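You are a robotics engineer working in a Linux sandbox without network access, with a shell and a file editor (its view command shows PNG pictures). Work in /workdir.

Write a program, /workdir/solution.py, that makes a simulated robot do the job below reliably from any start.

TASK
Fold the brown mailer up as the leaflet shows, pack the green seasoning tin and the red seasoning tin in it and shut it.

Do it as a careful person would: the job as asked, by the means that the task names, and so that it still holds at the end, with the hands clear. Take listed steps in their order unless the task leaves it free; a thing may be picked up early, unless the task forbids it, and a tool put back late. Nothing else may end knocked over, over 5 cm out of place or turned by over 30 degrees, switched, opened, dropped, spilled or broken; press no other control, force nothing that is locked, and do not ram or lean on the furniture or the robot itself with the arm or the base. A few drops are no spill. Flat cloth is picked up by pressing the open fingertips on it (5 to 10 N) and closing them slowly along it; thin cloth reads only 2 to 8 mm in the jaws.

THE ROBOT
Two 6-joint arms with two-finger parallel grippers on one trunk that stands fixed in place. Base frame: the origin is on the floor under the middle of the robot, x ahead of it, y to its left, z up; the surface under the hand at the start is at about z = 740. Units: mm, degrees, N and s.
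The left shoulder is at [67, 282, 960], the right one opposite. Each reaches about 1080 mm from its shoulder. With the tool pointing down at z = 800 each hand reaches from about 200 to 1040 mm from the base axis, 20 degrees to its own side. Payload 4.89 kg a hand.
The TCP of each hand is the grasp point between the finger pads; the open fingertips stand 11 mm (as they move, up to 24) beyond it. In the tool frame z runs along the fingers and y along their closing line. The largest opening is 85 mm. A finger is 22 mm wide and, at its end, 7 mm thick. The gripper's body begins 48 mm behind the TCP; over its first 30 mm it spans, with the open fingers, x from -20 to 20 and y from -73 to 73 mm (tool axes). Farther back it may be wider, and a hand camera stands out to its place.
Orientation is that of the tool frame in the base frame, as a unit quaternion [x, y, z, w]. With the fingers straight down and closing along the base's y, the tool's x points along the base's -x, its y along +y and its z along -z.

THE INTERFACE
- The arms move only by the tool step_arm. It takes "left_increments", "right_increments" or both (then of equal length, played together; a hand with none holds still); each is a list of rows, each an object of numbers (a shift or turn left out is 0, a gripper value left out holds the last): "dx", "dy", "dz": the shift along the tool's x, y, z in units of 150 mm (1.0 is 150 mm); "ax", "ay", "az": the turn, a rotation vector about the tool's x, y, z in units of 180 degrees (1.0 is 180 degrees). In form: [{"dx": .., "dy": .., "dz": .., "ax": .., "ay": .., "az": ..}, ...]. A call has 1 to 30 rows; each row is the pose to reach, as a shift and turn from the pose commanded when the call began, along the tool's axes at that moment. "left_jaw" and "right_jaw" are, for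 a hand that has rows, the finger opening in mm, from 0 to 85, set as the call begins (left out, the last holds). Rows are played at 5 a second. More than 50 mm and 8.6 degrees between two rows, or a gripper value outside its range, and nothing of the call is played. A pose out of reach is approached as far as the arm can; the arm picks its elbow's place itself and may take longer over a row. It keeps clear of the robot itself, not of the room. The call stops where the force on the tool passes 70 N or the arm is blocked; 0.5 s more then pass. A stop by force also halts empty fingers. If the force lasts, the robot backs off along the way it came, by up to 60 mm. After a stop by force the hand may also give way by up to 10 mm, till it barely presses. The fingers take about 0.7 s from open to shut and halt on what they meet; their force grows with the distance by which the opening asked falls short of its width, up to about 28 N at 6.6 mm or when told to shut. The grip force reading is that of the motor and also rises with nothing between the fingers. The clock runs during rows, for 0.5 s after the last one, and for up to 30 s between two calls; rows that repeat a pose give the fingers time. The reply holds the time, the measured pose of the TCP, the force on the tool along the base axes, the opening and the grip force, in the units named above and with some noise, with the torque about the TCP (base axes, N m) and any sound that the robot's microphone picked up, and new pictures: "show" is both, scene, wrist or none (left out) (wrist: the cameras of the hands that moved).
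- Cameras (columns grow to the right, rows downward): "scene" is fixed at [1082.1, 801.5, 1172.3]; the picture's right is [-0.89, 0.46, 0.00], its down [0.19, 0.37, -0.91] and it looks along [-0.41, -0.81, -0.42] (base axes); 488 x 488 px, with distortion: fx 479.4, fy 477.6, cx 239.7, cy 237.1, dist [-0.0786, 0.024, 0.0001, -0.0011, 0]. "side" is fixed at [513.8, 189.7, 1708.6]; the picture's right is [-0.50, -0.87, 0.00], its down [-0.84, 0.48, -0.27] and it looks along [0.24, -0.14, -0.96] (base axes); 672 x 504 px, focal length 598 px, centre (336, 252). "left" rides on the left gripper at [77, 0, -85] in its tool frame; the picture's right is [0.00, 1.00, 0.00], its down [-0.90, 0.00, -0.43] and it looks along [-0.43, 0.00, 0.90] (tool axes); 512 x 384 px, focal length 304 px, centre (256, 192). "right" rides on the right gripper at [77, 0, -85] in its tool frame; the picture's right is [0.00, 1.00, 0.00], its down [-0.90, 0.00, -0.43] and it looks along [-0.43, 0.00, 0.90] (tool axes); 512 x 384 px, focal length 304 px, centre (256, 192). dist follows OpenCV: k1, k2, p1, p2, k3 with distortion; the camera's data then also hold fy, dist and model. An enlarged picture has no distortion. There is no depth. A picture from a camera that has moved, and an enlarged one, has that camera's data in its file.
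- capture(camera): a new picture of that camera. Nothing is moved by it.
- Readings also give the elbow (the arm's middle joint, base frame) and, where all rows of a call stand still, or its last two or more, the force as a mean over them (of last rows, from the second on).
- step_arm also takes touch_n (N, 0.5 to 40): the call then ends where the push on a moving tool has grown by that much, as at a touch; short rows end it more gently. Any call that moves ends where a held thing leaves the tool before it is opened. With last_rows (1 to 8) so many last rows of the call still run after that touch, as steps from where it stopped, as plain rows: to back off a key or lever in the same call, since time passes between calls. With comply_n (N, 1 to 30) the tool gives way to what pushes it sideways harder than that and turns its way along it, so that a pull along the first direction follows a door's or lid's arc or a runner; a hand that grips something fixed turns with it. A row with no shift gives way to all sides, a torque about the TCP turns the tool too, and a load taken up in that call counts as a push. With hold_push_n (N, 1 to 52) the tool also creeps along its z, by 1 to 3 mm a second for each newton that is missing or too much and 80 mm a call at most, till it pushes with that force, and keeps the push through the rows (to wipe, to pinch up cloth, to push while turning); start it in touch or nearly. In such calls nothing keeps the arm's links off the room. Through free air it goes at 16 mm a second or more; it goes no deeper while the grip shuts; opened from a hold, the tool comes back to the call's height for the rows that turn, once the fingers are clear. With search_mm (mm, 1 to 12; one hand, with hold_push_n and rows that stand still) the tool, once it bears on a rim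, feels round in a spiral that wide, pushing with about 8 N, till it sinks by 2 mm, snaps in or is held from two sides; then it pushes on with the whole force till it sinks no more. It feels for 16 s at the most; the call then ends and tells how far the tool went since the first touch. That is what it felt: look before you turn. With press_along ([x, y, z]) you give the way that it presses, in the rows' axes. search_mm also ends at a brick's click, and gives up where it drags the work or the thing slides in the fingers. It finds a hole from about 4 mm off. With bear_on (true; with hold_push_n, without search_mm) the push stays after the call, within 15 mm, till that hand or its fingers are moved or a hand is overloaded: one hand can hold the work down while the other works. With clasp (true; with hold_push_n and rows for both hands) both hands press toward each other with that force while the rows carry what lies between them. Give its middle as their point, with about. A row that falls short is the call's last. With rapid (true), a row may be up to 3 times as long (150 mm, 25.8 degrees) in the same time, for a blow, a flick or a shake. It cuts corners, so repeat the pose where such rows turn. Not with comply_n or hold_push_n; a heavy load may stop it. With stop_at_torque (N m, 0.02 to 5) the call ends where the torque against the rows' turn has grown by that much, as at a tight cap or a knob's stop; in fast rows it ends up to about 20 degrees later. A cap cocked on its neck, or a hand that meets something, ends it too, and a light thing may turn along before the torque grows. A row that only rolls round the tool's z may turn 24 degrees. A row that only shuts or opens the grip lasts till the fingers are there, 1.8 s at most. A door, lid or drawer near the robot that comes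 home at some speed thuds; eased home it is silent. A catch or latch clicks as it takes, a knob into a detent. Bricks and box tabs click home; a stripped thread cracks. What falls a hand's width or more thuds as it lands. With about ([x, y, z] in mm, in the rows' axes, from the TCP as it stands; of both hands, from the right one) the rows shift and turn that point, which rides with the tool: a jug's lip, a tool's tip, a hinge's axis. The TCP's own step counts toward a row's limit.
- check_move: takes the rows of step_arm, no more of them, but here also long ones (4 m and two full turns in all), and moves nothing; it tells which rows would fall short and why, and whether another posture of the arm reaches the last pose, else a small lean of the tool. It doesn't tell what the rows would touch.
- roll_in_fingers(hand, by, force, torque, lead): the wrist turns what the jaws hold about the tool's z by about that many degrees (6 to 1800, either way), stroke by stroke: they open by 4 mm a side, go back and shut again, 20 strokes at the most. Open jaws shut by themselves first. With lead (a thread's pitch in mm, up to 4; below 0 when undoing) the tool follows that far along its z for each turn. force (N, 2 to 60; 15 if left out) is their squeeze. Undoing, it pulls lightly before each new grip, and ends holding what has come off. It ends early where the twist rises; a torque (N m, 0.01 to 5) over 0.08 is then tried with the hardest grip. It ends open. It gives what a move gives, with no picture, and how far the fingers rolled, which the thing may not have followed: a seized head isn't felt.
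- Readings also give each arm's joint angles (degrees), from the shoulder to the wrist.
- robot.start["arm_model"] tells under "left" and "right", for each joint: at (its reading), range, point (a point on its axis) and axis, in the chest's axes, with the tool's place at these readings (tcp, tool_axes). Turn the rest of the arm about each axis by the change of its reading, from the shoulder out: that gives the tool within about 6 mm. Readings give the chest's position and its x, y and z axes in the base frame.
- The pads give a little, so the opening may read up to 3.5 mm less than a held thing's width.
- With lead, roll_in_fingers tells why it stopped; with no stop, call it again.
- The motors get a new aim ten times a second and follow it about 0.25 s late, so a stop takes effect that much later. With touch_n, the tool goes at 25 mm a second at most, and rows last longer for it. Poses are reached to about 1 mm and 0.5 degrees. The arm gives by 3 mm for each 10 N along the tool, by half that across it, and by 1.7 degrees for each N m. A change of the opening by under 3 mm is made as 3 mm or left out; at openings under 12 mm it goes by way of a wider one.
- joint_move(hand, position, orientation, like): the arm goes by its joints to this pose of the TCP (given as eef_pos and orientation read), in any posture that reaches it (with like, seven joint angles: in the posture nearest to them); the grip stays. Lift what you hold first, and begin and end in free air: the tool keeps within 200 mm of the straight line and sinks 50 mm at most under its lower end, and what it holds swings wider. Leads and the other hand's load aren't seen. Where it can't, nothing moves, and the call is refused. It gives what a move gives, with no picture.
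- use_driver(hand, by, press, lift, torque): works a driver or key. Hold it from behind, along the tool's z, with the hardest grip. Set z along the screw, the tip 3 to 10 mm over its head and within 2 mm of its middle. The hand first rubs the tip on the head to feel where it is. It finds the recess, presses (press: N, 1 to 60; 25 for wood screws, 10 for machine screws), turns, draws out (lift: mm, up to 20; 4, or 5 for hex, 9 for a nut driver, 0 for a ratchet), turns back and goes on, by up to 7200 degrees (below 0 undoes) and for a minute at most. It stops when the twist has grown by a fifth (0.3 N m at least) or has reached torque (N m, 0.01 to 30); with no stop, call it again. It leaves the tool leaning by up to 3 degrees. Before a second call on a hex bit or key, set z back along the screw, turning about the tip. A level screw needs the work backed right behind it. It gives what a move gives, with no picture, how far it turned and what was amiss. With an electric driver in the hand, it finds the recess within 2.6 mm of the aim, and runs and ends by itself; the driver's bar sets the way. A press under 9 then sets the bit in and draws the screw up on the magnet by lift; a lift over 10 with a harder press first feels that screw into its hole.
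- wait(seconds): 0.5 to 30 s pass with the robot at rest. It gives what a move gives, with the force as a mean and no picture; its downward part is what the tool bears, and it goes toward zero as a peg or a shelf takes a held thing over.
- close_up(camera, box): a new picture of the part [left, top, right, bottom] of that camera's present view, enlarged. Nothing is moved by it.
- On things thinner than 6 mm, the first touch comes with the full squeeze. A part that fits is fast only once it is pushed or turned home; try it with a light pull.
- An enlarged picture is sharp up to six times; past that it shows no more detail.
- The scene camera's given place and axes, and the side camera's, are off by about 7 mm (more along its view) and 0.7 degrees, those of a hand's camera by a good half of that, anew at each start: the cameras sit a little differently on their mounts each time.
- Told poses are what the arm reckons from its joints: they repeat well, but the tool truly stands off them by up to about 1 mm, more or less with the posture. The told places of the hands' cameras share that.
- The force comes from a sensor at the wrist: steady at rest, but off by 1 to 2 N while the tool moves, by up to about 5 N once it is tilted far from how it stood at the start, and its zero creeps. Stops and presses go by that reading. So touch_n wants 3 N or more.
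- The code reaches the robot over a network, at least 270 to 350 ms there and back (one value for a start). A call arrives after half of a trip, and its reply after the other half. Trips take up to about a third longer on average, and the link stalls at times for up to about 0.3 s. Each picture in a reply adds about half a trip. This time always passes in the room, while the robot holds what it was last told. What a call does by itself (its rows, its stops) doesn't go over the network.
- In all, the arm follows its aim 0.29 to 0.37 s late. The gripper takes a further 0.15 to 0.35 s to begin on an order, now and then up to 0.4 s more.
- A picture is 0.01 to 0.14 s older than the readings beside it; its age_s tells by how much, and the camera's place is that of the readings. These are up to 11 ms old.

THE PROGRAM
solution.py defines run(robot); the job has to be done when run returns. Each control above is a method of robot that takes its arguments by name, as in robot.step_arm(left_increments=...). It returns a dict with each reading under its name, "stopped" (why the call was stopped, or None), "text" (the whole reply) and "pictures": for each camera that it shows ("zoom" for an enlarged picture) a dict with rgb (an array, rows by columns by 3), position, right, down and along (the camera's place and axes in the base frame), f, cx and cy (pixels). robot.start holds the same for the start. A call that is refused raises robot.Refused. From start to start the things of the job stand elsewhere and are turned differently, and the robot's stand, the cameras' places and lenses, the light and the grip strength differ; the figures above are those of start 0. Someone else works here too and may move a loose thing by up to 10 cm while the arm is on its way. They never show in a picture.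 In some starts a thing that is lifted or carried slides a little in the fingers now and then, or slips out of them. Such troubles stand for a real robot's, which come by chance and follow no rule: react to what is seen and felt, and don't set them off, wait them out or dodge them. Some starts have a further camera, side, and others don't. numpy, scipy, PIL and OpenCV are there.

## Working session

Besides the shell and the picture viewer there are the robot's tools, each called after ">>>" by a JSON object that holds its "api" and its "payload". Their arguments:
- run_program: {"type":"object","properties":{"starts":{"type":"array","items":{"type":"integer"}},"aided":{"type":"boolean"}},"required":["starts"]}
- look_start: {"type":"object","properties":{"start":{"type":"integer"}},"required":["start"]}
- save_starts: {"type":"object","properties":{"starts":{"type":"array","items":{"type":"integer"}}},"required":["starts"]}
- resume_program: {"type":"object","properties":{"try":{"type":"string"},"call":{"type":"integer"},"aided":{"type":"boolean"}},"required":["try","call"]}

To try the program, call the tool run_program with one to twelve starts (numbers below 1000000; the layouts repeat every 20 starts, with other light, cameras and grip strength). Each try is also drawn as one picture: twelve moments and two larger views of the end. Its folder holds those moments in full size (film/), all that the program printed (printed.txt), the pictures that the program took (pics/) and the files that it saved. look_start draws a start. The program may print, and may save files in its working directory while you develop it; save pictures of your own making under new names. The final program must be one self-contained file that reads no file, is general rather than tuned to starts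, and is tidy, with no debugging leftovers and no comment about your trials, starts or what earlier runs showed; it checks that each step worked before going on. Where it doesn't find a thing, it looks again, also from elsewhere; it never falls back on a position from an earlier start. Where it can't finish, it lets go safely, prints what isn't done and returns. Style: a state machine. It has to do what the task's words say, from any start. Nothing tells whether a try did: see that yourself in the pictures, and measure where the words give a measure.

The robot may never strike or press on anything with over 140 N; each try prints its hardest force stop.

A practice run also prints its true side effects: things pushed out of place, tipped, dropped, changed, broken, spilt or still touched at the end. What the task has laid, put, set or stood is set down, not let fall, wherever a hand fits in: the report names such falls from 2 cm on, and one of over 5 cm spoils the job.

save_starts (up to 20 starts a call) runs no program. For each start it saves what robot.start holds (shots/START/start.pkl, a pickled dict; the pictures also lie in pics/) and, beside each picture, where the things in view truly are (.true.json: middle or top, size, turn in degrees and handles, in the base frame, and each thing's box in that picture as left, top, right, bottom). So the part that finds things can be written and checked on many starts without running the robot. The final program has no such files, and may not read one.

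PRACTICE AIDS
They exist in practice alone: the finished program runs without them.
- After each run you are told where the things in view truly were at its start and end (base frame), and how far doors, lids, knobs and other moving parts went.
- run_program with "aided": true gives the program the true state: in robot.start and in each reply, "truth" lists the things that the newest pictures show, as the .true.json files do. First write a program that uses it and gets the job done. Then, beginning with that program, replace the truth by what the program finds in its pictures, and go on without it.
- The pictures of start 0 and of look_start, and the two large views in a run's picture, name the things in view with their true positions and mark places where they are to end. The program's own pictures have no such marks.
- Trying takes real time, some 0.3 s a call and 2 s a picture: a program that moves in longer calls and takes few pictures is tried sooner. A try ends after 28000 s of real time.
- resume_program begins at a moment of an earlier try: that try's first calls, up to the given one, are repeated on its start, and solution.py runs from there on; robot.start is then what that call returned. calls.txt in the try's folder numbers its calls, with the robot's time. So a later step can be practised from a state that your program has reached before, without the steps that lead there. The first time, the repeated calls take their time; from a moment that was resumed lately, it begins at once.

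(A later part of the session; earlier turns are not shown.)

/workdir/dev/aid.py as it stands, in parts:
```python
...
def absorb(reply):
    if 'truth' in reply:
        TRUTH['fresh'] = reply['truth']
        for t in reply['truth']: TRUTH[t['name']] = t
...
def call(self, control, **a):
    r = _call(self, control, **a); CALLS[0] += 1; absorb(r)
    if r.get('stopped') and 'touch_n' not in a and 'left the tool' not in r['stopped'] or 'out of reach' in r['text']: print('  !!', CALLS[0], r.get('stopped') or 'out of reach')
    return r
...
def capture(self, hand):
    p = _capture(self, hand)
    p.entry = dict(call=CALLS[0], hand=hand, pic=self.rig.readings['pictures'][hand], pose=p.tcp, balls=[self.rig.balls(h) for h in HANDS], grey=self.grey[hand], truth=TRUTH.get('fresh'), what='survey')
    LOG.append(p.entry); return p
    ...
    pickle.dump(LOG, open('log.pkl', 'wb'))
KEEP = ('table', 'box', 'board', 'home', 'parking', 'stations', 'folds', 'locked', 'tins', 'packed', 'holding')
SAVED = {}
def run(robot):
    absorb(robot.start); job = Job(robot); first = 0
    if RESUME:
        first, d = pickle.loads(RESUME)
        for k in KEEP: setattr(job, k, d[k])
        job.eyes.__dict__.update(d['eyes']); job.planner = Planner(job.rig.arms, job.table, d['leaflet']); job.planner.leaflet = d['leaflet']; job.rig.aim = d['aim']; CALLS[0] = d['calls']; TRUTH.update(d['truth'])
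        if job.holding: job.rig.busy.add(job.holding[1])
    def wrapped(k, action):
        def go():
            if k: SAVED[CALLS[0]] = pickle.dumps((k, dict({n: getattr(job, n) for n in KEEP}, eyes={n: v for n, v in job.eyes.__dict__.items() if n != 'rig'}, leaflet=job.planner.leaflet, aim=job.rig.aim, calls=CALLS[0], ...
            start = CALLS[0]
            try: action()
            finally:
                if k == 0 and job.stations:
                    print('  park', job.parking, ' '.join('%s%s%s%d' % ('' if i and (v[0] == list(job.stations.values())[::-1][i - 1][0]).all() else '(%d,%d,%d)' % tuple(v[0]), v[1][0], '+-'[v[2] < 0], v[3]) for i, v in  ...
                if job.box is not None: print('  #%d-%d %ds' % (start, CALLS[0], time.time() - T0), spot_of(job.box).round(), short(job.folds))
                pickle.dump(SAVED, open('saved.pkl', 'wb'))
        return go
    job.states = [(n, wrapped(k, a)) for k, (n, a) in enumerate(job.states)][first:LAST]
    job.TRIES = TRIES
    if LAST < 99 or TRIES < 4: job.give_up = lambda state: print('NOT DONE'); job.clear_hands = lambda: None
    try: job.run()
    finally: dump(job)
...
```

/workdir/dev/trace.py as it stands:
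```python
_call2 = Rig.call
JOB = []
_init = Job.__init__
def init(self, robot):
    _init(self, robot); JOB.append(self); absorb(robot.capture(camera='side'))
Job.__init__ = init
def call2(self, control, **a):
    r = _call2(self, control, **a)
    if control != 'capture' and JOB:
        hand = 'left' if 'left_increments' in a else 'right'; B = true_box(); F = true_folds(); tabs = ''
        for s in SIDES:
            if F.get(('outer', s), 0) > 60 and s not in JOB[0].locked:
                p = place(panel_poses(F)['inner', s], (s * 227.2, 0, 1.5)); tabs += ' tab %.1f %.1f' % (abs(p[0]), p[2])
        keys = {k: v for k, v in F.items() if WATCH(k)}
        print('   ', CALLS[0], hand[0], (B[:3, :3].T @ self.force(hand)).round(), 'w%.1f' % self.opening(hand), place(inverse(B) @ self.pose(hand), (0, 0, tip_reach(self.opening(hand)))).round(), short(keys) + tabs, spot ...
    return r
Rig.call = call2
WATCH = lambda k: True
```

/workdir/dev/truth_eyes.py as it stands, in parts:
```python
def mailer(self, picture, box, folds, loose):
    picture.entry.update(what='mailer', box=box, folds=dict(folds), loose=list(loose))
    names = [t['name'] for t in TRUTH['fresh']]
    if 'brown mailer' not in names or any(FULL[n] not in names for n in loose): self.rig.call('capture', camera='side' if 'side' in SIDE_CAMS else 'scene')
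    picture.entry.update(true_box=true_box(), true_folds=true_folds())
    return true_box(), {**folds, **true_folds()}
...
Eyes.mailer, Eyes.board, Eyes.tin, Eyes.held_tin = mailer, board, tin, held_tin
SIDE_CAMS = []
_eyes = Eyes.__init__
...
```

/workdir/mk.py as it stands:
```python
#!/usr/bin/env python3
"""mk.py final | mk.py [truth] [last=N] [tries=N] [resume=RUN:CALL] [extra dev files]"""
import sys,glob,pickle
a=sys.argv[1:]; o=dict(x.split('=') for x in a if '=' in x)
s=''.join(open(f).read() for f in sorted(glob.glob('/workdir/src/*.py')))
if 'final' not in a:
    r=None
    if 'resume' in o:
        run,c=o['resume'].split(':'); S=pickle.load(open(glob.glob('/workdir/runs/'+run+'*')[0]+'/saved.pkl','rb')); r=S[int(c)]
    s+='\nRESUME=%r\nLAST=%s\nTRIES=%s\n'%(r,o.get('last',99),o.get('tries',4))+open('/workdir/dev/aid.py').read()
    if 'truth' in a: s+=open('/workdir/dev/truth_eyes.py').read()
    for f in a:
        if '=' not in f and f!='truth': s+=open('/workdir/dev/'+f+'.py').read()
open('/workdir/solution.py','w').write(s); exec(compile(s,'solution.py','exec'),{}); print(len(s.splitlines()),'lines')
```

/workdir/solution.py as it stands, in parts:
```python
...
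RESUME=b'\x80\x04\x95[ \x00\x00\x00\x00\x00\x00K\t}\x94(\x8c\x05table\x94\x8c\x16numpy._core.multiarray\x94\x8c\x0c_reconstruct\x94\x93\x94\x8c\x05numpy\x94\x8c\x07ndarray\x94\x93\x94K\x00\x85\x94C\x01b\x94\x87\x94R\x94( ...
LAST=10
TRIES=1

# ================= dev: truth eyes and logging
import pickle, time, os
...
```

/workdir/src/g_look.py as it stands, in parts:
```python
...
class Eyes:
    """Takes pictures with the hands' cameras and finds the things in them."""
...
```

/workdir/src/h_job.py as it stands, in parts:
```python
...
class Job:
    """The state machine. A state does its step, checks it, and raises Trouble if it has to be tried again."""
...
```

```bash
cd /workdir && cat src/f_plan.py src/d_eyes.py
```

```text
# ---------------------------------------------------------------- where to work

def outline_of(folds):
    """Points along the edges of all panels."""
    points = []
    for name, pose in panel_poses(folds).items():
        corners = np.c_[PANELS[name][3], np.zeros(len(PANELS[name][3]))]
        for a, b in zip(corners, np.roll(corners, 1, 0)):
            points += list(place(pose, np.linspace(a, b, int(np.linalg.norm(b - a) / 35) + 1, endpoint=False)))
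    return np.array(points)[np.unique(np.round(np.array(points) / 14), axis=0, return_index=True)[1]]


BOARD_OUTLINE = np.array([(x, y, 5) for x in np.linspace(-60, 60, 5) for y in np.linspace(-95, 95, 7)])


def board_block(spot):
    return block(lying(spot), (*-BOARD[:2] / 2, 0), (*BOARD[:2] / 2, BOARD[2] + TIN[2]))


class Stage:
    """What a step needs: a hold, unbroken ways for the working hand, and the table under some points.

    `moving` is how costly it is to move the mailer just before this stage; with None it stays where it is.
    """

    def __init__(self, hold, ways, folds, moving, on_table=()):
        self.hold_name, self.hold, self.ways, self.moving = hold, HOLDS.get(hold), ways, moving
        self.work = np.concatenate(ways)
        self.held = np.array([self.hold.pose, self.hold.entry]) if hold else np.zeros((0, 4, 4))
        points = [(x, y) for x in (-93, 93) for y in (-54, 54)] + list(on_table)
        if hold:
            points.append(place(self.hold.pose, 20 * Z)[:2])
        self.on_table = np.c_[points, np.zeros(len(points))]
        shape = hand_balls(30)
        hands = place(np.concatenate([self.work, self.held]), shape[:, :3]).reshape(-1, 3)
        self.outline = outline_of(folds)
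        balls = np.vstack([np.c_[hands, np.resize(shape[:, 3], len(hands))], np.c_[self.outline, 0 * self.outline[:, 0]]])
        self.low = balls[balls[:, 2] - balls[:, 3] < 60]


def make_stages():
    walls = {"front": 90, "back": 90, "tuck": 20}
    half = {**walls, **{name: 90 for name in BOXED if name[1] == -1}}
    boxed = {**BOXED, "tuck": 20}
    stroke = {name: [edge.at(0, 7, 6), edge.at(edge.angle)] for name, edge in EDGES.items()}
    ears = [ear_way(1)[::2], ear_way(-1)[::2]]
    side = [stroke["side"], [SIDE_UP[0], SIDE_UP[-1]] + [ROLL[k][0] for k in (0, 3, 5, 7)] + [SQUEEZE @ shift(0, 0, -90)]]
    lid = [on_lid(*LID_DOWN[0]) @ shift(0, 0, -40), on_lid(*LID_DOWN[-1]), on_lid(*TUCK_IN[-1]), on_lid(*LID_HOME[-1])]
    return {
        "crease front": Stage("floor", [stroke["front"]], {}, None, [(-35, -125)]),
        "crease tuck": Stage("lid", [stroke["tuck"]], {}, 2.0, [(-20, 286)]),
        "back": Stage("flap", [[UNDER_LID[1], UNDER_LID[4], LID_OVER[2], LID_OVER[7], LID_OVER[-1]],
                               [on_wall(1, 58, 45), on_wall(1, 110), on_wall(1, 156)]], {}, 2.0),
        "front": Stage("flap", [[UNDER_FRONT[1], UNDER_FRONT[-1], on_wall(-1, 72), on_wall(-1, 156)]], walls, 2.5),
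        "first ears": Stage("inside", ears, walls, 2.5),
        "first side": Stage("inside", side, walls, 3.0, [(232, 0)]),
        "second ears": Stage("wall", ears, half, 0.8),
        "second side": Stage("wall", side, half, 0.8, [(232, 0)]),
        "second wing": Stage("wall", [wing_way(0)[::2] + wing_way(0)[-1:]], boxed, 0.8),
        "first wing": Stage("wall", [wing_way(0)[::2] + wing_way(0)[-1:]], boxed, 0.8),
        "tuck": Stage("wall", [[on_tuck(0, 20) @ shift(0, 0, -50)] + [on_tuck(*step) for step in TUCK_OVER[1::2]]], boxed, 1.0),
        "pack": Stage(None, [np.array([tin_way(1)[0], tin_rest(1), tin_rest(-1)]) @ TIN_GRIP], boxed, 1.2),
        "shut": Stage("edge", [lid], boxed, None),
    }


STAGES = make_stages()


def travel(a, b):
    """The effort of sliding the mailer from each of the spots a to each of the spots b."""
    far = np.linalg.norm(a[:, None, :2] - b[None, :, :2], axis=2)
    turned = abs(wrap(a[:, None, 2] - b[None, :, 2]))
    return np.where(far + turned < 1, 0, 1 + far / 400 + turned / 60)


class Planner:
    """Chooses where the board waits, and for each stage where the mailer lies and which hand works on which side."""

    def __init__(self, arms, table, leaflet):
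        self.arms, self.table, self.blocks = arms, table, room_blocks(table, leaflet)
        self.random = np.random.default_rng(1)
        grid = np.mgrid[250:1000:25, -800:800:25].reshape(2, -1).T.astype(float)
        self.grid = grid[inland(table, np.c_[grid, np.full(len(grid), TABLE)]) > 55]

    def reach(self, hand, poses, blocks, opening=30.0):
        """The room that one arm has at poses (any shape x 4 x 4), with its joints and balls."""
        shape = hand_balls(opening)
        joints, room = self.arms[hand].solve(poses)
        centres, radii = self.arms[hand].balls(joints, shape)
        links = slice(len(shape), None)
        room = np.min([room, (distance(centres, blocks) - radii).min(1),
                       (centres[:, links, 2] - radii[links]).min(1) - TABLE,
                       (distance(centres[:, :len(shape)], [TRUNK]) - shape[:, 3]).min(1)], axis=0)
        size = poses.shape[:-2]
        return room.reshape(size), joints.reshape(size + (6,)), centres.reshape(size + (-1, 3)), radii

    def margin(self, stage, hand, side, spots):
        """The least room (about mm) that a stage has with the mailer at each spot."""
        boxes = lying(spots)
        margin = inland(self.table, place(boxes, stage.on_table * (side, 1, 1))).min(1) + 5
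        for arm, pose in [(hand, pose) for pose in stage.work] + [(other(hand), pose) for pose in stage.held]:
            left = margin > 0
            margin[left] = np.minimum(margin[left], self.arms[arm].solve(boxes[left] @ sided(pose, side))[1])
        left = margin > 0
        if not left.any():
            return margin
        boxes = boxes[left]
        room, joints, centres, radii = self.reach(hand, boxes[:, None] @ sided(stage.work, side), self.blocks)
        jumps = abs(np.diff(joints[..., 5], axis=1)) > 180
        jumps[:, np.cumsum([len(way) for way in stage.ways])[:-1] - 1] = False
        limits = [margin[left], room.min(1), np.where(jumps.any(1), -99, 99),
                  distance(place(boxes, stage.outline * (side, 1, 1)), self.blocks).min(1)]
        if stage.hold:
            room, _, holder, _ = self.reach(other(hand), boxes[:, None] @ sided(stage.held, side), self.blocks)
            fingers, rest = slice(0, -len(Arm.LINK_BALLS) - 2), slice(-len(Arm.LINK_BALLS) - 2, None)
            limits += [room.min(1), apart(centres[:, :, rest], radii[rest], holder[:, :1], radii).min(1),
                       apart(centres[:, :, fingers], radii[fingers], holder[:, :1, rest], radii[rest]).min(1)]
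        margin[left] = np.min(limits, axis=0)
        return margin

    def off_board(self, stage, side, spots, board):
        """How far a stage keeps from the board."""
        points = place(lying(spots), stage.low[:, :3] * (side, 1, 1))
        return (distance(points, [board_block(board)]) - stage.low[:, 3]).min(1) - 10

    def slide(self, outline, start, goal, blocks, margin=22.0):
        """Spots, close together, that lead a thing over the table from start to goal; None if there is no way."""
        goal = vec(*goal[:2], start[2] + wrap(goal[2] - start[2]))
        stops = np.linspace(start, goal, 4)[1:3] + (self.random.normal(0, 1, (900, 2, 3)) * self.random.uniform(0, 1, (900, 1, 1))
                                                    * (170, 170, 0.4 * abs(goal[2] - start[2]) + 8))
        stops[0] = np.linspace(start, goal, 4)[1:3]
        ways = np.concatenate([np.tile(start, (900, 1, 1)), stops, np.tile(goal, (900, 1, 1))], 1)
        ways = ways[np.argsort(np.linalg.norm(np.diff(ways, axis=1) * (1, 1, 3), axis=2).sum(1))]

        def room(spots):
            poses = lying(spots)
            points = place(poses, outline)
            return np.min([distance(points, blocks).min(-1), points[..., 0].min(-1) - 100,
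                           inland(self.table, poses[..., :3, 3]) - 45], axis=0)

        given, parts = room(np.array([start, goal])), np.linspace(0, 1, 13)[1:, None]
        for batch in np.array_split(ways, 30):
            dense = (batch[:, :-1, None] * (1 - parts) + batch[:, 1:, None] * parts).reshape(len(batch), -1, 3)
            off = np.linalg.norm((dense[:, :, None] - (start, goal)) * (1, 1, 3), axis=3)
            good = (room(dense) >= np.minimum(margin, (given - 1 + 0.04 * off).min(2))).all(1)
            if good.any():
                return np.vstack([start, dense[good.argmax()]])
        return None

    def parkings(self, board):
        """Places for the board, far from the two arms' common ground, each with a hand that reaches the tins there."""
        spots = np.c_[self.grid, np.full(len(self.grid), board[2])]
        points = place(lying(spots), BOARD_OUTLINE)
        free = (inland(self.table, points).min(1) > 8) & (distance(points, self.blocks).min(1) > 25)
        spots, found = spots[free], []
        for hand in HANDS:
            grips = [[shift(0, y, BOARD[2]) @ turn(Z, yaw) @ TIN_GRIP for yaw in (90, -90)] for y in (-50, 50)]
            grips = np.array(grips + [[BOARD_PRESS, HALF_TURN @ BOARD_PRESS]])
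            room = self.reach(hand, lying(spots)[:, None, None] @ grips, self.blocks, 76)[0].max(2).min(1)
            left = spots[room > 25]
            while len(left):
                found.append((left[np.linalg.norm(left[:, :2] - board[:2], axis=1).argmax()], hand))
                left = left[np.linalg.norm(left[:, :2] - found[-1][0][:2], axis=1) > 110]
        return [(spot, hand) for spot, hand in found if 150 < np.linalg.norm(spot[:2] - board[:2]) < 700]

    def sequence(self, spots, margins, blank, first):
        """The cheapest choice of a spot, a hand and a side for each stage, if this side is rolled first."""
        cost, trail = 1.5 * travel(blank[None], spots)[0], []
        for name, margin in margins.items():
            sides = [first] if name.startswith("first") else [-first] if name.startswith("second") else SIDES
            roles = [(hand, side) for hand, side in margin if side in sides]
            choices = np.array([margin[role] for role in roles])
            best, before = choices.max(0), np.arange(len(spots))
            if STAGES[name].moving:
                cheap, good = np.argsort(cost)[:80], np.flatnonzero(best > 3)
                total = cost[cheap, None] + STAGES[name].moving * travel(spots[cheap], spots[good])
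                better = total.min(0) < cost[good]
                before[good[better]], cost[good[better]] = cheap[total.argmin(0)][better], total.min(0)[better]
            cost = cost + np.where(best > 3, 3 * (1 - np.minimum(best, 40) / 40) ** 2 + 20 / np.clip(best, 1, 40), np.inf)
            trail.append((name, roles, choices, before))
        stations, index = {}, cost.argmin()
        for name, roles, choices, before in reversed(trail):
            stations[name] = (spots[index], *roles[choices[:, index].argmax()], choices[:, index].max())
            index = before[index]
        return cost.min(), stations

    def plan(self, blank, board):
        """Returns the board's parking spot and, for each stage, (spot, working hand, side, margin)."""
        near = np.max([np.linalg.norm(self.grid - arm.base[:2], axis=1) for arm in self.arms.values()], axis=0) < 950
        spots = np.array([(x, y, yaw) for x, y in self.grid[near] for yaw in range(-180, 180, 15)])
        margins = {name: {role: self.margin(stage, *role, spots) for role in itertools.product(HANDS, SIDES)}
                   for name, stage in STAGES.items()}
        off_home = distance(place(lying(spots), outline_of(SHUT)), [board_block(board)]).min(1) - 5
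        margins["shut"] = {role: np.minimum(margin, off_home) for role, margin in margins["shut"].items()}
        plans = []
        for parking, hand in self.parkings(board):
            left = {name: {} for name in STAGES}
            for name, (worker, side) in itertools.product(STAGES, margins["shut"]):
                if name != "pack" or worker == hand:
                    margin = left[name][worker, side] = margins[name][worker, side].copy()
                    near = (margin > 3) & (np.linalg.norm(spots[:, :2] - parking[:2], axis=1) < 480)
                    margin[near] = np.minimum(margin[near], self.off_board(STAGES[name], side, spots[near], parking))
            for first in SIDES:
                cost, stations = self.sequence(spots, left, blank, first)
                if np.isfinite(cost):
                    plans.append((cost + np.linalg.norm(parking[:2] - board[:2]) / 500, parking, stations))
        for _, parking, stations in sorted(plans, key=lambda entry: entry[0]):
            box = block(lying(stations["shut"][0]), (-95, -56, 0), (95, 56, 68))
            slides = ((BOARD_OUTLINE, board, parking, panel_blocks(lying(blank), {})),
                      (outline_of({}), blank, stations["crease front"][0], [board_block(parking)]),
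                      (BOARD_OUTLINE, parking, board, [box]))
            if all(self.slide(outline, a, b, self.blocks + extra) is not None for outline, a, b, extra in slides):
                return parking, stations
        raise Trouble("there is no place on the table where both hands can work on the mailer")


# ---------------------------------------------------------------- pictures

class Picture:
    """A picture of a hand's camera in log colours, with the robot masked out."""

    def __init__(self, hand, data, tcp, balls):
        self.hand, self.tcp = hand, tcp
        self.f, self.centre = data["f"], vec(data["cx"], data["cy"])
        self.told = shift(data["position"])
        self.told[:3, :3] = np.column_stack([data["right"], data["down"], data["along"]])
        self.camera = self.told
        self.logs = np.log(cv2.GaussianBlur(data["rgb"].astype(np.float32), (0, 0), 0.7) + 4)
        height, width = self.logs.shape[:2]
        rays = np.dstack([(np.mgrid[:height:4, :width:4][::-1].transpose(1, 2, 0) + 2 - self.centre) / self.f,
                          np.ones((height // 4, width // 4))])
        rays /= np.linalg.norm(rays, axis=2, keepdims=True)
        hidden = np.zeros(rays.shape[:2], bool)
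        for centres, radii in balls:
            centres = place(inverse(self.told), centres)
            far = np.linalg.norm(centres, axis=1)
            seen = far > radii + 45
            hidden |= (rays @ centres[seen].T > np.sqrt(far[seen] ** 2 - radii[seen] ** 2)).any(2)
        self.clear = np.repeat(np.repeat(~hidden, 4, 0), 4, 1) & (self.logs.max(2) > np.log(34))
        self.clear[:3], self.clear[-3:], self.clear[:, :3], self.clear[:, -3:] = False, False, False, False

    def pixels(self, points, camera=None):
        local = place(inverse(self.camera if camera is None else camera), points)
        return local[..., :2] / np.maximum(local[..., 2:], 1e-3) * self.f + self.centre

    def sample(self, image, pixels):
        """The values of an image at pixels (any shape x 2); zero outside."""
        flat = np.clip(pixels.reshape(-1, 2) - 0.5, -9, 9999).astype(np.float32)
        rows = np.resize(flat, (len(flat) // 1000 + 1, 1000, 2))
        values = cv2.remap(image.astype(np.float32), rows, None, cv2.INTER_LINEAR)
        return values.reshape(-1, *image.shape[2:])[:len(flat)].reshape(pixels.shape[:-1] + image.shape[2:])


def neutral(pictures):
    """The log colour of something grey in these pictures of one camera."""
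    logs = np.vstack([p.logs[p.clear & (p.logs.min(2) > np.log(50))][::7] for p in pictures])
    warmth = logs[:, 0] - logs[:, 2]
    low, high = np.percentile(warmth, (1.5, 5))
    grey = np.median(logs[(warmth >= low) & (warmth <= high)] - logs[(warmth >= low) & (warmth <= high), 1:2], axis=0)
    return grey


class Chart:
    """What some pictures show at one height, seen from above."""

    def __init__(self, pictures, height, middle, reach, cell, table=None):
        self.cell, self.origin = cell, np.asarray(middle[:2], float) - reach
        count = int(2 * reach / cell) + 1
        grid = np.dstack([np.mgrid[:count, :count][::-1].transpose(1, 2, 0) * cell + self.origin,
                          np.full((count, count), height)])
        self.inland = np.full((count, count), np.inf) if table is None else inland(table, grid)
        self.layers = []
        for picture in pictures:
            pixels = picture.pixels(grid)
            seen = (picture.sample(picture.clear, pixels) > 0.99) & (self.inland > 5)
            self.layers.append((picture.sample(picture.colours, pixels), seen))

    def mean(self, feature):
        """A feature of the colours, averaged over the pictures; zero where nothing was seen."""
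        total = sum(feature(colours, seen) * seen for colours, seen in self.layers)
        return (total / np.maximum(sum(seen for _, seen in self.layers), 1)).astype(np.float32)

    def mask(self, outlines, reach):
        """A stencil for some outlines, with their origin in its middle."""
        half = int(reach / self.cell)
        stencil = np.zeros((2 * half + 1, 2 * half + 1), np.uint8)
        for outline in outlines:
            cv2.fillPoly(stencil, [np.round((np.array(outline) / self.cell + half) * 16).astype(np.int32)], 1, shift=4)
        return stencil

    def seek(self, terms, yaws, inset=0.0):
        """The spot at which stencils agree best with their features, and the score there."""
        spot, _ = self.scan(terms, yaws, inset)
        return self.scan(terms, spot[2] + np.arange(-4, 5), inset)

    def scan(self, terms, yaws, inset):
        best = (-np.inf, None)
        for yaw in yaws:
            score = 0
            for feature, stencil in terms:
                middle = (len(stencil) - 1) / 2
                turned = cv2.warpAffine(stencil.astype(np.float32), cv2.getRotationMatrix2D((middle, middle), -yaw, 1),
                                        stencil.shape)
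                score = score + cv2.filter2D(feature, -1, turned, borderType=cv2.BORDER_CONSTANT)
            _, top, _, cell = cv2.minMaxLoc(np.where(self.inland > inset, score, -9))
            if top > best[0]:
                best = (top, vec(*(self.origin + vec(*cell) * self.cell), yaw))
        return best[1], best[0]


def warmth(colours):
    return colours[..., 0] - colours[..., 2]


def brown(colours, seen=None):
    """From -1 for white and grey things to 1 for wood and card."""
    return np.clip((warmth(colours) - 0.33) / 0.1, -1, 1)


def paler(colours, seen):
    """Card is a paler brown than the wood around it."""
    wooden = (seen & (brown(colours) > 0)).astype(np.float32)
    around = cv2.GaussianBlur(warmth(colours) * wooden, (0, 0), 12) / (cv2.GaussianBlur(wooden, (0, 0), 12) + 1e-3)
    return np.clip((around - warmth(colours)) / 0.1, -1, 1) * wooden


def tinted(colour):
    """The feature that tells a tin's rim of this colour."""
    def feature(colours, seen):
        red, green, blue = colours[..., 0], colours[..., 1], colours[..., 2]
        amount = green - np.maximum(red, blue) if colour == "green" else red - 2 * green + blue - 0.05
        return np.clip(amount / 0.15, 0, 1)
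    return feature


def rim(stencil, cells):
    """The band just inside a stencil's edge and the one just outside, each with a sum of one."""
    inside = (ndimage.distance_transform_edt(stencil) <= cells) & (stencil > 0)
    outside = (ndimage.distance_transform_edt(1 - stencil) <= cells) & (stencil == 0)
    return inside / inside.sum(), outside / outside.sum()


def seek_table(chart):
    stencil = chart.mask([[(0, 0), (-900, 0), (-900, 900), (0, 900)]], 640)
    near = np.hypot(*np.mgrid[:len(stencil), :len(stencil)] - len(stencil) // 2) < len(stencil) // 2
    inside, outside = rim(stencil, 50 / chart.cell)
    surely = np.min([np.where(seen, brown(colours), 2) for colours, seen in chart.layers], axis=0)
    terms = [(np.where(surely > 1, 0, surely).astype(np.float32), (inside - outside) * near)]
    return chart.seek(terms, np.arange(-180, 1, 6))


def seek_blank(chart):
    stencil = chart.mask([panel[3] for panel in PANELS.values()], 320)
    inside, outside = rim(stencil, 22 / chart.cell)
    terms = [(chart.mean(paler), inside - outside), (np.minimum(chart.mean(brown), 0), stencil / stencil.sum())]
    return chart.seek(terms, np.arange(0, 360, 5), inset=60)


def seek_board(chart):
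    stencil = chart.mask([rounded(*BOARD[:2], 15)], 150)
    inside, outside = rim(stencil, 12 / chart.cell)
    terms = [(chart.mean(brown), outside - inside)]
    return chart.seek(terms, np.arange(0, 180, 6))


def seek_tin(chart, colour):
    stencil = chart.mask([rounded(*TIN[:2], 9)], 80)
    inside, outside = rim(stencil, 7 / chart.cell)
    label = chart.mask([rounded(34, 74, 2)], 80)
    terms = [(chart.mean(tinted(colour)), inside - 0.5 * outside - 0.7 * label / label.sum())]
    return chart.seek(terms, np.arange(0, 180, 6))


def seek_leaflet(chart, table):
    """The leaflet is where no picture shows the table top, with bare wood before and beside it."""
    top, known = False, False
    for colours, seen in chart.layers:
        parts, _ = ndimage.label(seen & (brown(colours) > 0))
        top = top | ((parts > 0) & (np.bincount(parts.ravel())[parts] * chart.cell ** 2 > 20000))
        known = known | seen
    foot = chart.mask([[(-205, 3), (205, 3), (205, 60), (-205, 60)]], 280)
    around = chart.mask([[(-250, -40), (250, -40), (250, 30), (215, 30), (215, -3), (-215, -3), (-215, 30), (-250, 30)]], 280)
    terms = [(((2.0 * top - 1) * known).astype(np.float32), around / around.sum() - foot / foot.sum())]
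    return chart.seek(terms, spot_of(table)[2] + np.arange(-44, 45, 4), inset=150)
```

```bash
cd /workdir && ls runs | tail -8 && cat runs/058_start8/printed.txt | cut -c1-220 && sed -n 180,232p runs/058_start8/calls.txt | cut -c1-200
```

```text
057_start16
057_start18
057_start19
057_start4
057_start6
057_start8
058_start8
059_start8
  park [ 725. -350.   88.] (525,-25,-120)l-37 r+37 r+37 r+74 l-45 l-45 (675,150,-105)r+41 r+41 r+41 l-41 l-41 r+41 l-41
  #0-21 58s [ 781.  228. -159.] 
done: survey the table
  #21-31 99s [ 781.  228. -159.] 
done: move the board aside
  #31-72 247s [ 516.  -29. -120.] fr=17
done: crease the front wall
  #72-98 349s [ 516.  -29. -120.] fr=17 tu=18
done: crease the tuck flap
  #98-124 479s [ 515.  -28. -120.] fr=17 ba=89 li=3 tu=20 be-=-15 be+=-15
done: fold the back wall up
  #124-136 554s [ 518.  -29. -120.] fr=89 ba=89 li=3 tu=20 fe-=-13 be-=-15 fe+=-13 be+=-15
done: fold the front wall up
  #136-157 667s [ 518.  -29. -120.] fr=89 ba=76 li=3 tu=20 fe-=-13 be-=92 fe+=-13 be+=-15
done: fold the first back ear in
  #157-164 736s [ 518.  -29. -120.] fr=77 ba=76 li=3 tu=20 fe-=90 be-=92 fe+=-13 be+=-15
done: fold the first front ear in
  #164-186 862s [ 518.  -30. -120.] fr=89 ba=89 li=3 tu=20 fe-=90 be-=92 t-=3 fe+=-13 be+=-15 i-=20
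done: crease the first side
  #186-208 973s [ 518.  -29. -120.] fr=89 ba=90 li=3 tu=20 fe-=89 be-=89 o-=52 t-=34 fe+=-13 be+=-15 i-=72
trouble (roll the first side over): the side wall is not locked
  #208-229 1082s [ 511.  -22. -113.] fr=88 ba=87 li=3 tu=20 fe-=84 be-=84 o-=45 t-=29 fe+=-13 be+=-15 i-=64
trouble (roll the first side over): the side wall is not locked
NOT DONE
180 493.4 s step_arm
181 499.0 s step_arm
182 501.5 s step_arm
183 502.6 s step_arm
184 507.6 s step_arm
185 508.0 s capture
186 508.5 s capture
187 513.8 s step_arm
188 515.1 s step_arm
189 516.3 s step_arm
190 520.0 s step_arm
191 522.9 s step_arm
192 526.6 s step_arm
193 528.4 s step_arm
194 530.1 s step_arm
195 532.0 s step_arm
196 533.5 s step_arm
197 535.0 s step_arm
198 536.5 s step_arm
199 538.0 s step_arm
200 539.3 s step_arm
201 541.5 s step_arm
202 545.6 s step_arm
203 548.8 s step_arm
204 550.3 s step_arm
205 554.7 s step_arm
206 556.0 s step_arm
207 556.4 s capture
208 556.9 s capture
209 562.8 s step_arm
210 564.3 s step_arm
211 565.4 s step_arm
212 569.1 s step_arm
213 572.0 s step_arm
214 575.7 s step_arm
215 577.4 s step_arm
216 579.1 s step_arm
217 581.1 s step_arm
218 583.2 s step_arm
219 585.5 s step_arm
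220 587.1 s step_arm
221 588.6 s step_arm
222 590.7 s step_arm
223 594.8 s step_arm
224 602.0 s step_arm
225 603.5 s step_arm
226 604.6 s step_arm
227 608.6 s step_arm
228 609.0 s capture
229 609.5 s capture
```

```bash
cd /workdir && python3 - <<'E'
s=open('dev/truth_eyes.py').read()
s=s[:s.index('SIDE_CAMS = []')]
s=s.replace("self.rig.call('capture', camera='side' if 'side' in SIDE_CAMS else 'scene')","peek(self.rig)")
open('dev/truth_eyes.py','w').write(s)
s=open('dev/aid.py').read()
s=s.replace("KEEP = (","""def peek(rig):
    try: rig.call('capture', camera='side')
    except Trouble: rig.call('capture', camera='scene')
if RESUME: Eyes.__init__ = lambda self, rig: setattr(self, 'rig', rig)
KEEP = (""")
s=s.replace("    absorb(robot.start); job = Job(robot); first = 0\n","    absorb(robot.start); first = 0\n    if RESUME and 'arm_model' not in robot.start: robot.start['arm_model'] = pickle.loads(RESUME)[1]['arm_model']\n    job = Job(robot)\n")
open('dev/aid.py','w').write(s)
s=open('dev/trace.py').read()
s=s.replace("; absorb(robot.capture(camera='side'))","")
open('dev/trace.py','w').write(s)
E
cat runs/059_start8/printed.txt | tail -20; ./mk.py truth tries=1 last=10 resume=058:186 trace
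```

```text
  File "<frozen runpy>", line 203, in _run_module_as_main
  File "<frozen runpy>", line 88, in _run_code
  File "solution.py", line 1723, in run
    absorb(robot.start); job = Job(robot); first = 0
                               ~~~^^^^^^^
  File "solution.py", line 1776, in init
    _init(self, robot); JOB.append(self); absorb(robot.capture(camera='side'))
    ~~~~~^^^^^^^^^^^^^
  File "solution.py", line 1171, in __init__
    self.eyes = Eyes(self.rig)
                ~~~~^^^^^^^^^^
  File "solution.py", line 1770, in eyes
    SIDE_CAMS.extend(rig.readings['pictures']); _eyes(self, rig)
                                                ~~~~~^^^^^^^^^^^
  File "solution.py", line 1062, in __init__
    picture = Picture(hand, rig.readings["pictures"][hand], rig.pose(hand), [])
                            ~~~~~~~~~~~~~~~~~~~~~~~~^^^^^^
KeyError: 'left'
1790 lines
```

>>> {"api": "resume_program", "payload": {"try": "058_start8", "call": 186, "aided": true}}

```text
start 8: the program ran to its end; ended at 554 s after 20 calls; force stops 0; side effects: tin board was pushed out of place; gift box is still touched; picture: runs/060_start8/film.png
truly, at the start (base frame, mm): brown mailer middle [781.0, 228.0, 741.0], turned -159.0 degrees; seasoning tin middle [590.0, -76.0, 756.0], turned -92.0 degrees; brown mailer inside top [782.0, 224.0, 743.0], turned -159.0 degrees; seasoning tin middle [690.0, -79.0, 756.0], turned -92.0 degrees; brown mailer right front ear middle [645.0, 267.0, 741.0], turned to -0.0 degrees (shut 90.0, open 0.0); prep board middle [640.0, -77.0, 743.0], turned -92.0 degrees; brown mailer front wall middle [751.0, 308.0, 741.0], turned to 0.0 degrees (shut 90.0, open 0.0); brown mailer right wall top middle [631.0,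 172.0, 741.0], turned to 0.0 degrees (shut 90.0, open 0.0); brown mailer right outer wall middle [664.0, 184.0, 741.0], turned to -0.0 degrees (shut 90.0, open 0.0); brown mailer right inner wall middle [599.0, 160.0, 741.0], turned to 0.0 degrees (shut 90.0, open 0.0); brown mailer right lid wing middle [742.0, 32.0, 741.0], turned to 0.0 degrees (shut 90.0, open 0.0); brown mailer left front ear middle [858.0, 347.0, 741.0], turned to -0.0 degrees (shut 90.0, open 0.0); brown mailer right back ear middle [704.0, 109.0, 741.0], turned to 0.0 degrees (shut 90.0, open 0.0); brown mailer tuck flap middle [869.0, -5.0, 741.0], turned to -0.0 degrees (shut 90.0, open 0.0); brown mailer back wall middle [811.0, 148.0, 741.0], turned to -0.0 degrees (shut 90.0, open 0.0); brown mailer left outer wall middle [898.0, 272.0, 741.0], turned to -0.0 degrees (shut 90.0, open 0.0)
truly, at the end (base frame, mm): brown mailer middle [518.0, -29.0, 741.0], turned -120.0 degrees; seasoning tin middle [674.0, -345.0, 756.0], turned -91.0 degrees; brown mailer inside top [521.0, -31.0, 743.0], turned -120.0 degrees; seasoning tin middle [774.0, -347.0, 756.0], turned -91.0 degrees; brown mailer front wall middle [470.0, -2.0, 773.0], turned to 88.8 degrees (shut 90.0, open 0.0); brown mailer right outer wall middle [456.0, -138.0, 742.0], turned to 0.1 degrees (shut 90.0, open 0.0); brown mailer right front ear middle [410.0, -98.0, 771.0], turned to -13.0 degrees (shut 90.0, open 0.0); brown mailer back wall middle [565.0, -56.0, 773.0], turned to 89.4 degrees (shut 90.0, open 0.0); brown mailer right back ear middle [515.0, -157.0, 772.0], turned to -14.8 degrees (shut 90.0, open 0.0); brown mailer right lid wing middle [512.0, -147.0, 857.0], turned to 0.0 degrees (shut 90.0, open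 0.0); brown mailer lid middle [564.0, -55.0, 857.0], turned to 2.7 degrees (shut 90.0, open 0.0); brown mailer right inner wall middle [422.0, -198.0, 742.0], turned to -0.0 degrees (shut 90.0, open 0.0); brown mailer left front ear middle [536.0, 65.0, 772.0], turned to 89.1 degrees (shut 90.0, open 0.0); brown mailer left back ear middle [589.0, 34.0, 772.0], turned to 88.9 degrees (shut 90.0, open 0.0); brown mailer tuck flap middle [553.0, -49.0, 935.0], turned to 20.0 degrees (shut 90.0, open 0.0); brown mailer left inner wall middle [570.0, 62.0, 811.0], turned to 69.4 degrees (shut 90.0, open 0.0)
truly, parts that move: brown mailer right front ear turns from 90 (shut) to 0 (open) degrees: -0 at the start, -13 to -0 on the way, -13 at the end; brown mailer front wall turns from 90 (shut) to 0 (open) degrees: 0 at the start, 0 to 88.9 on the way, 88.8 at the end; brown mailer right wall top turns from 90 (shut) to 0 (open) degrees: 0 at the start, 0 to 0 on the way, 0 at the end; brown mailer right outer wall turns from 90 (shut) to 0 (open) degrees: -0 at the start, -0 to 0.1 on the way, 0.1 at the end; brown mailer right inner wall turns from 90 (shut) to 0 (open) degrees: 0 at the start, 0 to 0 on the way, -0 at the end; brown mailer right lid wing turns from 90 (shut) to 0 (open) degrees: 0 at the start, 0 to 0 on the way, 0 at the end; brown mailer left front ear turns from 90 (shut) to 0 (open) degrees: -0 at the start, -0 to 90.1 on the way, 89.1 at the end; brown mailer right back ear turns from 90 (shut) to 0 (open) degrees: 0 at the start, -14.8 to 0 on the way, -14.8 at the end
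 0.    5.] fr=89 ba=89 li=3 tu=20 fe-=90 be-=92 t-=3 i-=20 fe+=-13 be+=-15 [ 518.  -30. -120.] 
    190 l [-1.  1.  0.] w19.9 [-198.   -3.   38.] fr=89 ba=89 li=3 tu=20 fe-=90 be-=91 o-=11 t-=11 i-=35 fe+=-13 be+=-15 [ 518.  -30. -120.] 
    191 l [-2.  0.  3.] w19.9 [-122.  -13.   91.] fr=89 ba=89 li=3 tu=20 fe-=90 be-=91 o-=60 t-=16 i-=44 fe+=-13 be+=-15 [ 518.  -30. -120.] 
    192 l [-1.  0.  2.] w19.9 [-113.  -10.   92.] fr=89 ba=89 li=3 tu=20 fe-=90 be-=91 o-=76 t-=9 i-=30 fe+=-13 be+=-15 tab 83.5 127.8 [ 518.  -30. -120.] 
    193 l [-0.  1.  3.] w19.9 [-89.  -8.  88.] fr=89 ba=89 li=3 tu=20 fe-=90 be-=91 o-=90 t-=9 i-=30 fe+=-13 be+=-15 tab 50.6 120.4 [ 518.  -30. -120.] 
    194 l [0. 0. 4.] w60.0 [-92.  -3.  77.] fr=89 ba=89 li=3 tu=20 fe-=90 be-=91 o-=90 t-=15 i-=44 fe+=-13 be+=-15 tab 36.1 104.0 [ 518.  -30. -120.] 
    195 l [-1.  2.  3.] w60.0 [-69.   1.  66.] fr=89 ba=89 li=3 tu=20 fe-=90 be-=91 o-=90 t-=31 i-=52 fe+=-13 be+=-15 tab 25.8 78.7 [ 518.  -30. -120.] 
    196 l [0. 1. 3.] w60.0 [-68.   5.  58.] fr=89 ba=89 li=3 tu=20 fe-=90 be-=91 o-=90 t-=33 i-=63 fe+=-13 be+=-15 tab 25.5 62.7 [ 518.  -30. -120.] 
    197 l [1. 1. 3.] w50.4 [-71.   9.  48.] fr=89 ba=89 li=3 tu=20 fe-=90 be-=91 o-=90 t-=33 i-=84 fe+=-13 be+=-15 tab 32.6 41.0 [ 518.  -30. -120.] 
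    198 l [1. 1. 3.] w37.7 [-77.  14.  36.] fr=89 ba=89 li=3 tu=20 fe-=90 be-=91 o-=90 t-=31 i-=110 fe+=-13 be+=-15 tab 49.8 20.7 [ 518.  -30. -120.] 
    199 l [2. 1. 2.] w27.6 [-81.  18.  25.] fr=89 ba=89 li=3 tu=20 fe-=90 be-=90 o-=90 t-=30 i-=127 fe+=-13 be+=-15 tab 64.6 11.7 [ 518.  -30. -120.] 
    200 l [4. 1. 0.] w9.1 [-90.  18.  22.] fr=89 ba=90 li=3 tu=20 fe-=90 be-=90 o-=90 t-=57 i-=123 fe+=-13 be+=-15 tab 86.8 4.2 [ 518.  -30. -120.] 
    201 l [ 4. -6. 45.] w9.1 [-91.  19.  21.] fr=89 ba=90 li=3 tu=20 fe-=90 be-=90 o-=90 t-=61 i-=118 fe+=-13 be+=-15 tab 86.9 3.8 [ 518.  -30. -120.] 
    202 l [3. 1. 1.] w25.2 [-91.  18.  21.] fr=89 ba=90 li=3 tu=20 fe-=90 be-=90 o-=90 t-=53 i-=117 fe+=-13 be+=-15 tab 76.9 5.6 [ 518.  -30. -120.] 
    203 l [ 2.  2. -0.] w24.7 [-91. -46.  90.] fr=89 ba=89 li=3 tu=20 fe-=89 be-=89 o-=52 t-=33 i-=70 fe+=-13 be+=-15 [ 518.  -29. -120.] 
    204 l [1. 0. 1.] w24.7 [ 47. -34. 304.] fr=89 ba=89 li=3 tu=20 fe-=89 be-=89 o-=52 t-=33 i-=70 fe+=-13 be+=-15 [ 518.  -29. -120.] 
  #186-206 83s [ 518.  -29. -120.] fr=89 ba=89 li=3 tu=20 fe-=89 be-=89 o-=52 t-=33 fe+=-13 be+=-15 i-=69
trouble (roll the first side over): the side wall is not locked
NOT DONE
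```

```bash
cd /workdir && cat runs/048*/printed.txt | cut -c1-230 | tail -22; echo; cat runs/050*/printed.txt | cut -c1-230 | tail -24; grep -n "def roll" -A32 dev/p3.py | cut -c1-200
```

```text
90.0 85.5 55.2 tab x 45.9 z 15.5 [ 0.8 -1.5  1.8]
90.0 89.6 67.9 tab x 61.9 z 5.4 [ 0.6 -1.1  1.7]
shut 90.3 69.7 110.3 tab x 86.8 z 2.9 9.6 [ 6.6 -4.5  7.7]
up 90.0 69.6 110.5 tab x 86.9 z 2.9 9.1 [ 4.2 -1.1 -9.4]
!! 6 right ['heard: click, click']
push 90.3 82.0 98.4 tab x 86.9 z 1.4 9.1 [15.3 -2.2 35.5] [92.   4.9  7.5]
push 90.3 86.3 94.1 tab x 86.9 z 0.9 9.6 [16.5  1.3 47.1] [92.1  4.6  5.4]
push 90.3 88.4 92.0 tab x 86.9 z 0.7 9.6 [15.9  1.3 47.1] [92.   4.5  5.1]
push 90.3 89.7 90.8 tab x 87.0 z 0.5 9.6 [16.5  1.5 47.3] [92.   4.5  5. ]
open 90.5 94.0 86.3 tab x 86.8 z -0.0 [12.9 -2.4 41.6] [89.4  1.3  2.2]
free #12 bawa=88 frwa=88 Lbaea=-23 Lfrea=-12 Rbaea=90 Rfrea=90 Rinwa=86 Rliwi=3 Rouwa=90 Rwato=93 [556, -111, 741] -136 tilt 0 
89.5 92.9 86.4 tab x 85.6 z 0.2

?? room left -0.0 [  10.3   86.8    0.    57.    59.  -138.1]
ear #13 bawa=85 frwa=88 Lbaea=153 Lfrea=-12 Lliwi=116 Rbaea=90 Rfrea=90 Rinwa=86 Rliwi=3 Rouwa=90 Rwato=94 [692, -89, 742] -96 tilt 0 [-2.  -3.2 -0.3]
ear #17 bawa=88 frwa=88 Lbaea=91 Lfrea=159 Rbaea=90 Rfrea=90 Rinwa=86 Rliwi=3 Rouwa=90 Rwato=94 [687, -92, 742] -93 tilt 0 [-1.3  1.4  1.9]
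ears #19 bawa=88 frwa=88 Lbaea=91 Lfrea=95 Lliwi=80 Rbaea=90 Rfrea=90 Rinwa=86 Rliwi=3 Rouwa=90 Rwato=94 [688, -91, 742] -94 tilt 0 [-0.4 -0.9  0. ]
!! 20 left ['stopped in row 9 (left hand): the force on the tool passed its limit at 76 N (the readings are from after the stop); the commanded pose is now the measured one']
off #25 bawa=88 frwa=88 Linwa=22 Lwato=3 Rbaea=90 Rfrea=90 Rinwa=86 Rliwi=3 Rouwa=90 Rwato=94 [689, -91, 742] -94 tilt 0 
33 #27 bawa=88 frwa=88 Lfrea=95 Linwa=37 Louwa=11 Lwato=10 Rbaea=90 Rfrea=90 Rinwa=86 Rliwi=3 Rouwa=90 Rwato=94 [688, -91, 742] -94 tilt 0 [-1.4  0.1 -0.5]
78 #28 Lbaea=91 Lfrea=95 Linwa=44 Lliwi=80 Louwa=62 Lwato=14 Rbaea=90 Rfrea=90 Rinwa=86 Rliwi=3 Rouwa=90 Rwato=94 [688, -91, 742] -94 tilt 0 [-2.8 -0.3  2.3]
104 96 76.1 8.1 30.4 tab x 82.5 z 127.7 [-2.5 -2.3  0.7]
80 92 86.4 8.5 30.1 tab x 60.0 z 123.7 [-4.5 -1.3  4. ]
66 90 90.4 10.9 35.6 tab x 44.8 z 115.0 [-3.  -1.8  4.8]
43 80 90.4 18.2 47.7 tab x 32.1 z 96.8 [-6.2 -0.9  4.3]
40 68 90.4 21.9 62.0 tab x 26.6 z 77.2 [-4.5 -2.4  4.6]
46 52 90.4 20.4 101.2 tab x 36.1 z 37.0 [-5.4 -1.8  4. ]
!! 35 left ['stopped in row 3 (left hand): the held thing left the tool; the commanded pose is now the measured one']
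58 36 89.8 18.1 123.1 tab x 51.1 z 21.3 [-2.1 -1.2  1.4]
67 24 90.4 20.6 136.1 tab x 65.5 z 12.0 [-4.3 -0.8  2.5]
!! 38 left ['stopped in row 3 (left hand): the held thing left the tool; the commanded pose is now the measured one']
shut #39 Lbaea=90 Lfrea=90 Linwa=122 Lliwi=96 Louwa=90 Lwato=57 Rbaea=90 Rfrea=90 Rinwa=86 Rliwi=3 Rouwa=90 Rwato=94 [691, -90, 743] -95 tilt 1 [-3.2 -0.7 -0.2]
90.5 57.0 122.4 tab x 86.8 z 4.2 9.1
!! 40 left ['heard: click, click']
push 89.9 81.5 98.9 tab x 86.9 z 1.5 [-5.9 -3.9 42.8] [-90.9  10.2   9.1]
open 89.6 81.4 97.9 tab x 85.7 z 1.6 [-1.8 -0.5  1.6] [-91.   10.2   9.7]
free #43 bawa=89 Lfrea=90 Linwa=98 Lliwi=96 Louwa=90 Lwato=81 Rbaea=90 Rfrea=90 Rinwa=86 Rliwi=3 Rouwa=90 Rwato=94 [690, -90, 742] -95 tilt 0 
16:def roll(b,h,side):
17-    B=b.box()
18-    for x,z,y,t,l,w in ROLL:
19-        b.go(h,[B@sp(side,x,z,y,t,l,90,w)]*2,step=8,ang=7,jaw=w); print(x,z,tab(b,side),B[:3,:3].T@b.F(h))
20-    b.go(h,[B@sp(side,91,24,18,0,36)]*6,jaw=0); b.say('shut',h); print(tab(b,side),b.last[h+'_grip_width'])
21-    push(b,h,[b.cmd[h]]*16,45,-Z); print('push',tab(b,side),B[:3,:3].T@b.F(h),place(inverse(B)@b.meas(h),(11,0,24)))
22-    b.jaw(h,25); print('open',tab(b,side),B[:3,:3].T@b.F(h),place(inverse(B)@b.meas(h),(11,0,24)))
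23-    b.go(h,b.cmd[h]@shift(0,0,-110)); b.cap('side'); b.say('free')
24-def carry(b,h,side,G):
25-    B=b.box(); P=sp(side,80,24,18,0,36,90,20)
26-    b.fly(h,B@P@shift(0,0,-90),jaw=20,up=860); b.go(h,B@P,step=15); b.go(h,[B@sp(side,90,24,18,0,36)]*6,jaw=0); print(b.last[h+'_grip_width'],B[:3,:3].T@b.F(h))
27-    A=b.cmd[h]; T=inverse(b.box())@A
28-    b.go(h,[shift(0,0,2)@g@T for g in between(b.box(),G,15,4)]); push(b,h,[b.cmd[h]]*10,35,-Z,bear_on=True); b.cap('side'); b.say('moved',h)
29-    print((b.meas(h)@inverse(T))[:3,3])
```

```bash
cd /workdir && ls runs/060_start8 runs/060_start8/film; sed -n 1,5p runs/060_start8/printed.txt | cut -c1-250
```

```text
runs/060_start8:
calls.txt
film
film.png
log.pkl
pics
printed.txt
saved.pkl
solution.py

runs/060_start8/film:
00_508s.png
01_508s.png
02_508s.png
03_535s.png
04_535s.png
05_535s.png
06_535s.png
07_535s.png
08_535s.png
09_554s.png
10_554s.png
11_554s.png
    187 l [-0.  0.  2.] w19.9 [-240.   -0.   34.] fr=89 ba=89 li=3 tu=20 fe-=90 be-=92 t-=3 i-=20 fe+=-13 be+=-15 [ 518.  -30. -120.] 
    188 l [0. 0. 1.] w19.9 [-240.    1.   35.] fr=89 ba=89 li=3 tu=20 fe-=90 be-=92 t-=3 i-=20 fe+=-13 be+=-15 [ 518.  -30. -120.] 
    189 l [ 0. -0.  1.] w19.9 [-240.    0.    5.] fr=89 ba=89 li=3 tu=20 fe-=90 be-=92 t-=3 i-=20 fe+=-13 be+=-15 [ 518.  -30. -120.] 
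    190 l [-1.  1.  0.] w19.9 [-198.   -3.   38.] fr=89 ba=89 li=3 tu=20 fe-=90 be-=91 o-=11 t-=11 i-=35 fe+=-13 be+=-15 [ 518.  -30. -120.] 
    191 l [-2.  0.  3.] w19.9 [-122.  -13.   91.] fr=89 ba=89 li=3 tu=20 fe-=90 be-=91 o-=60 t-=16 i-=44 fe+=-13 be+=-15 [ 518.  -30. -120.] 
```

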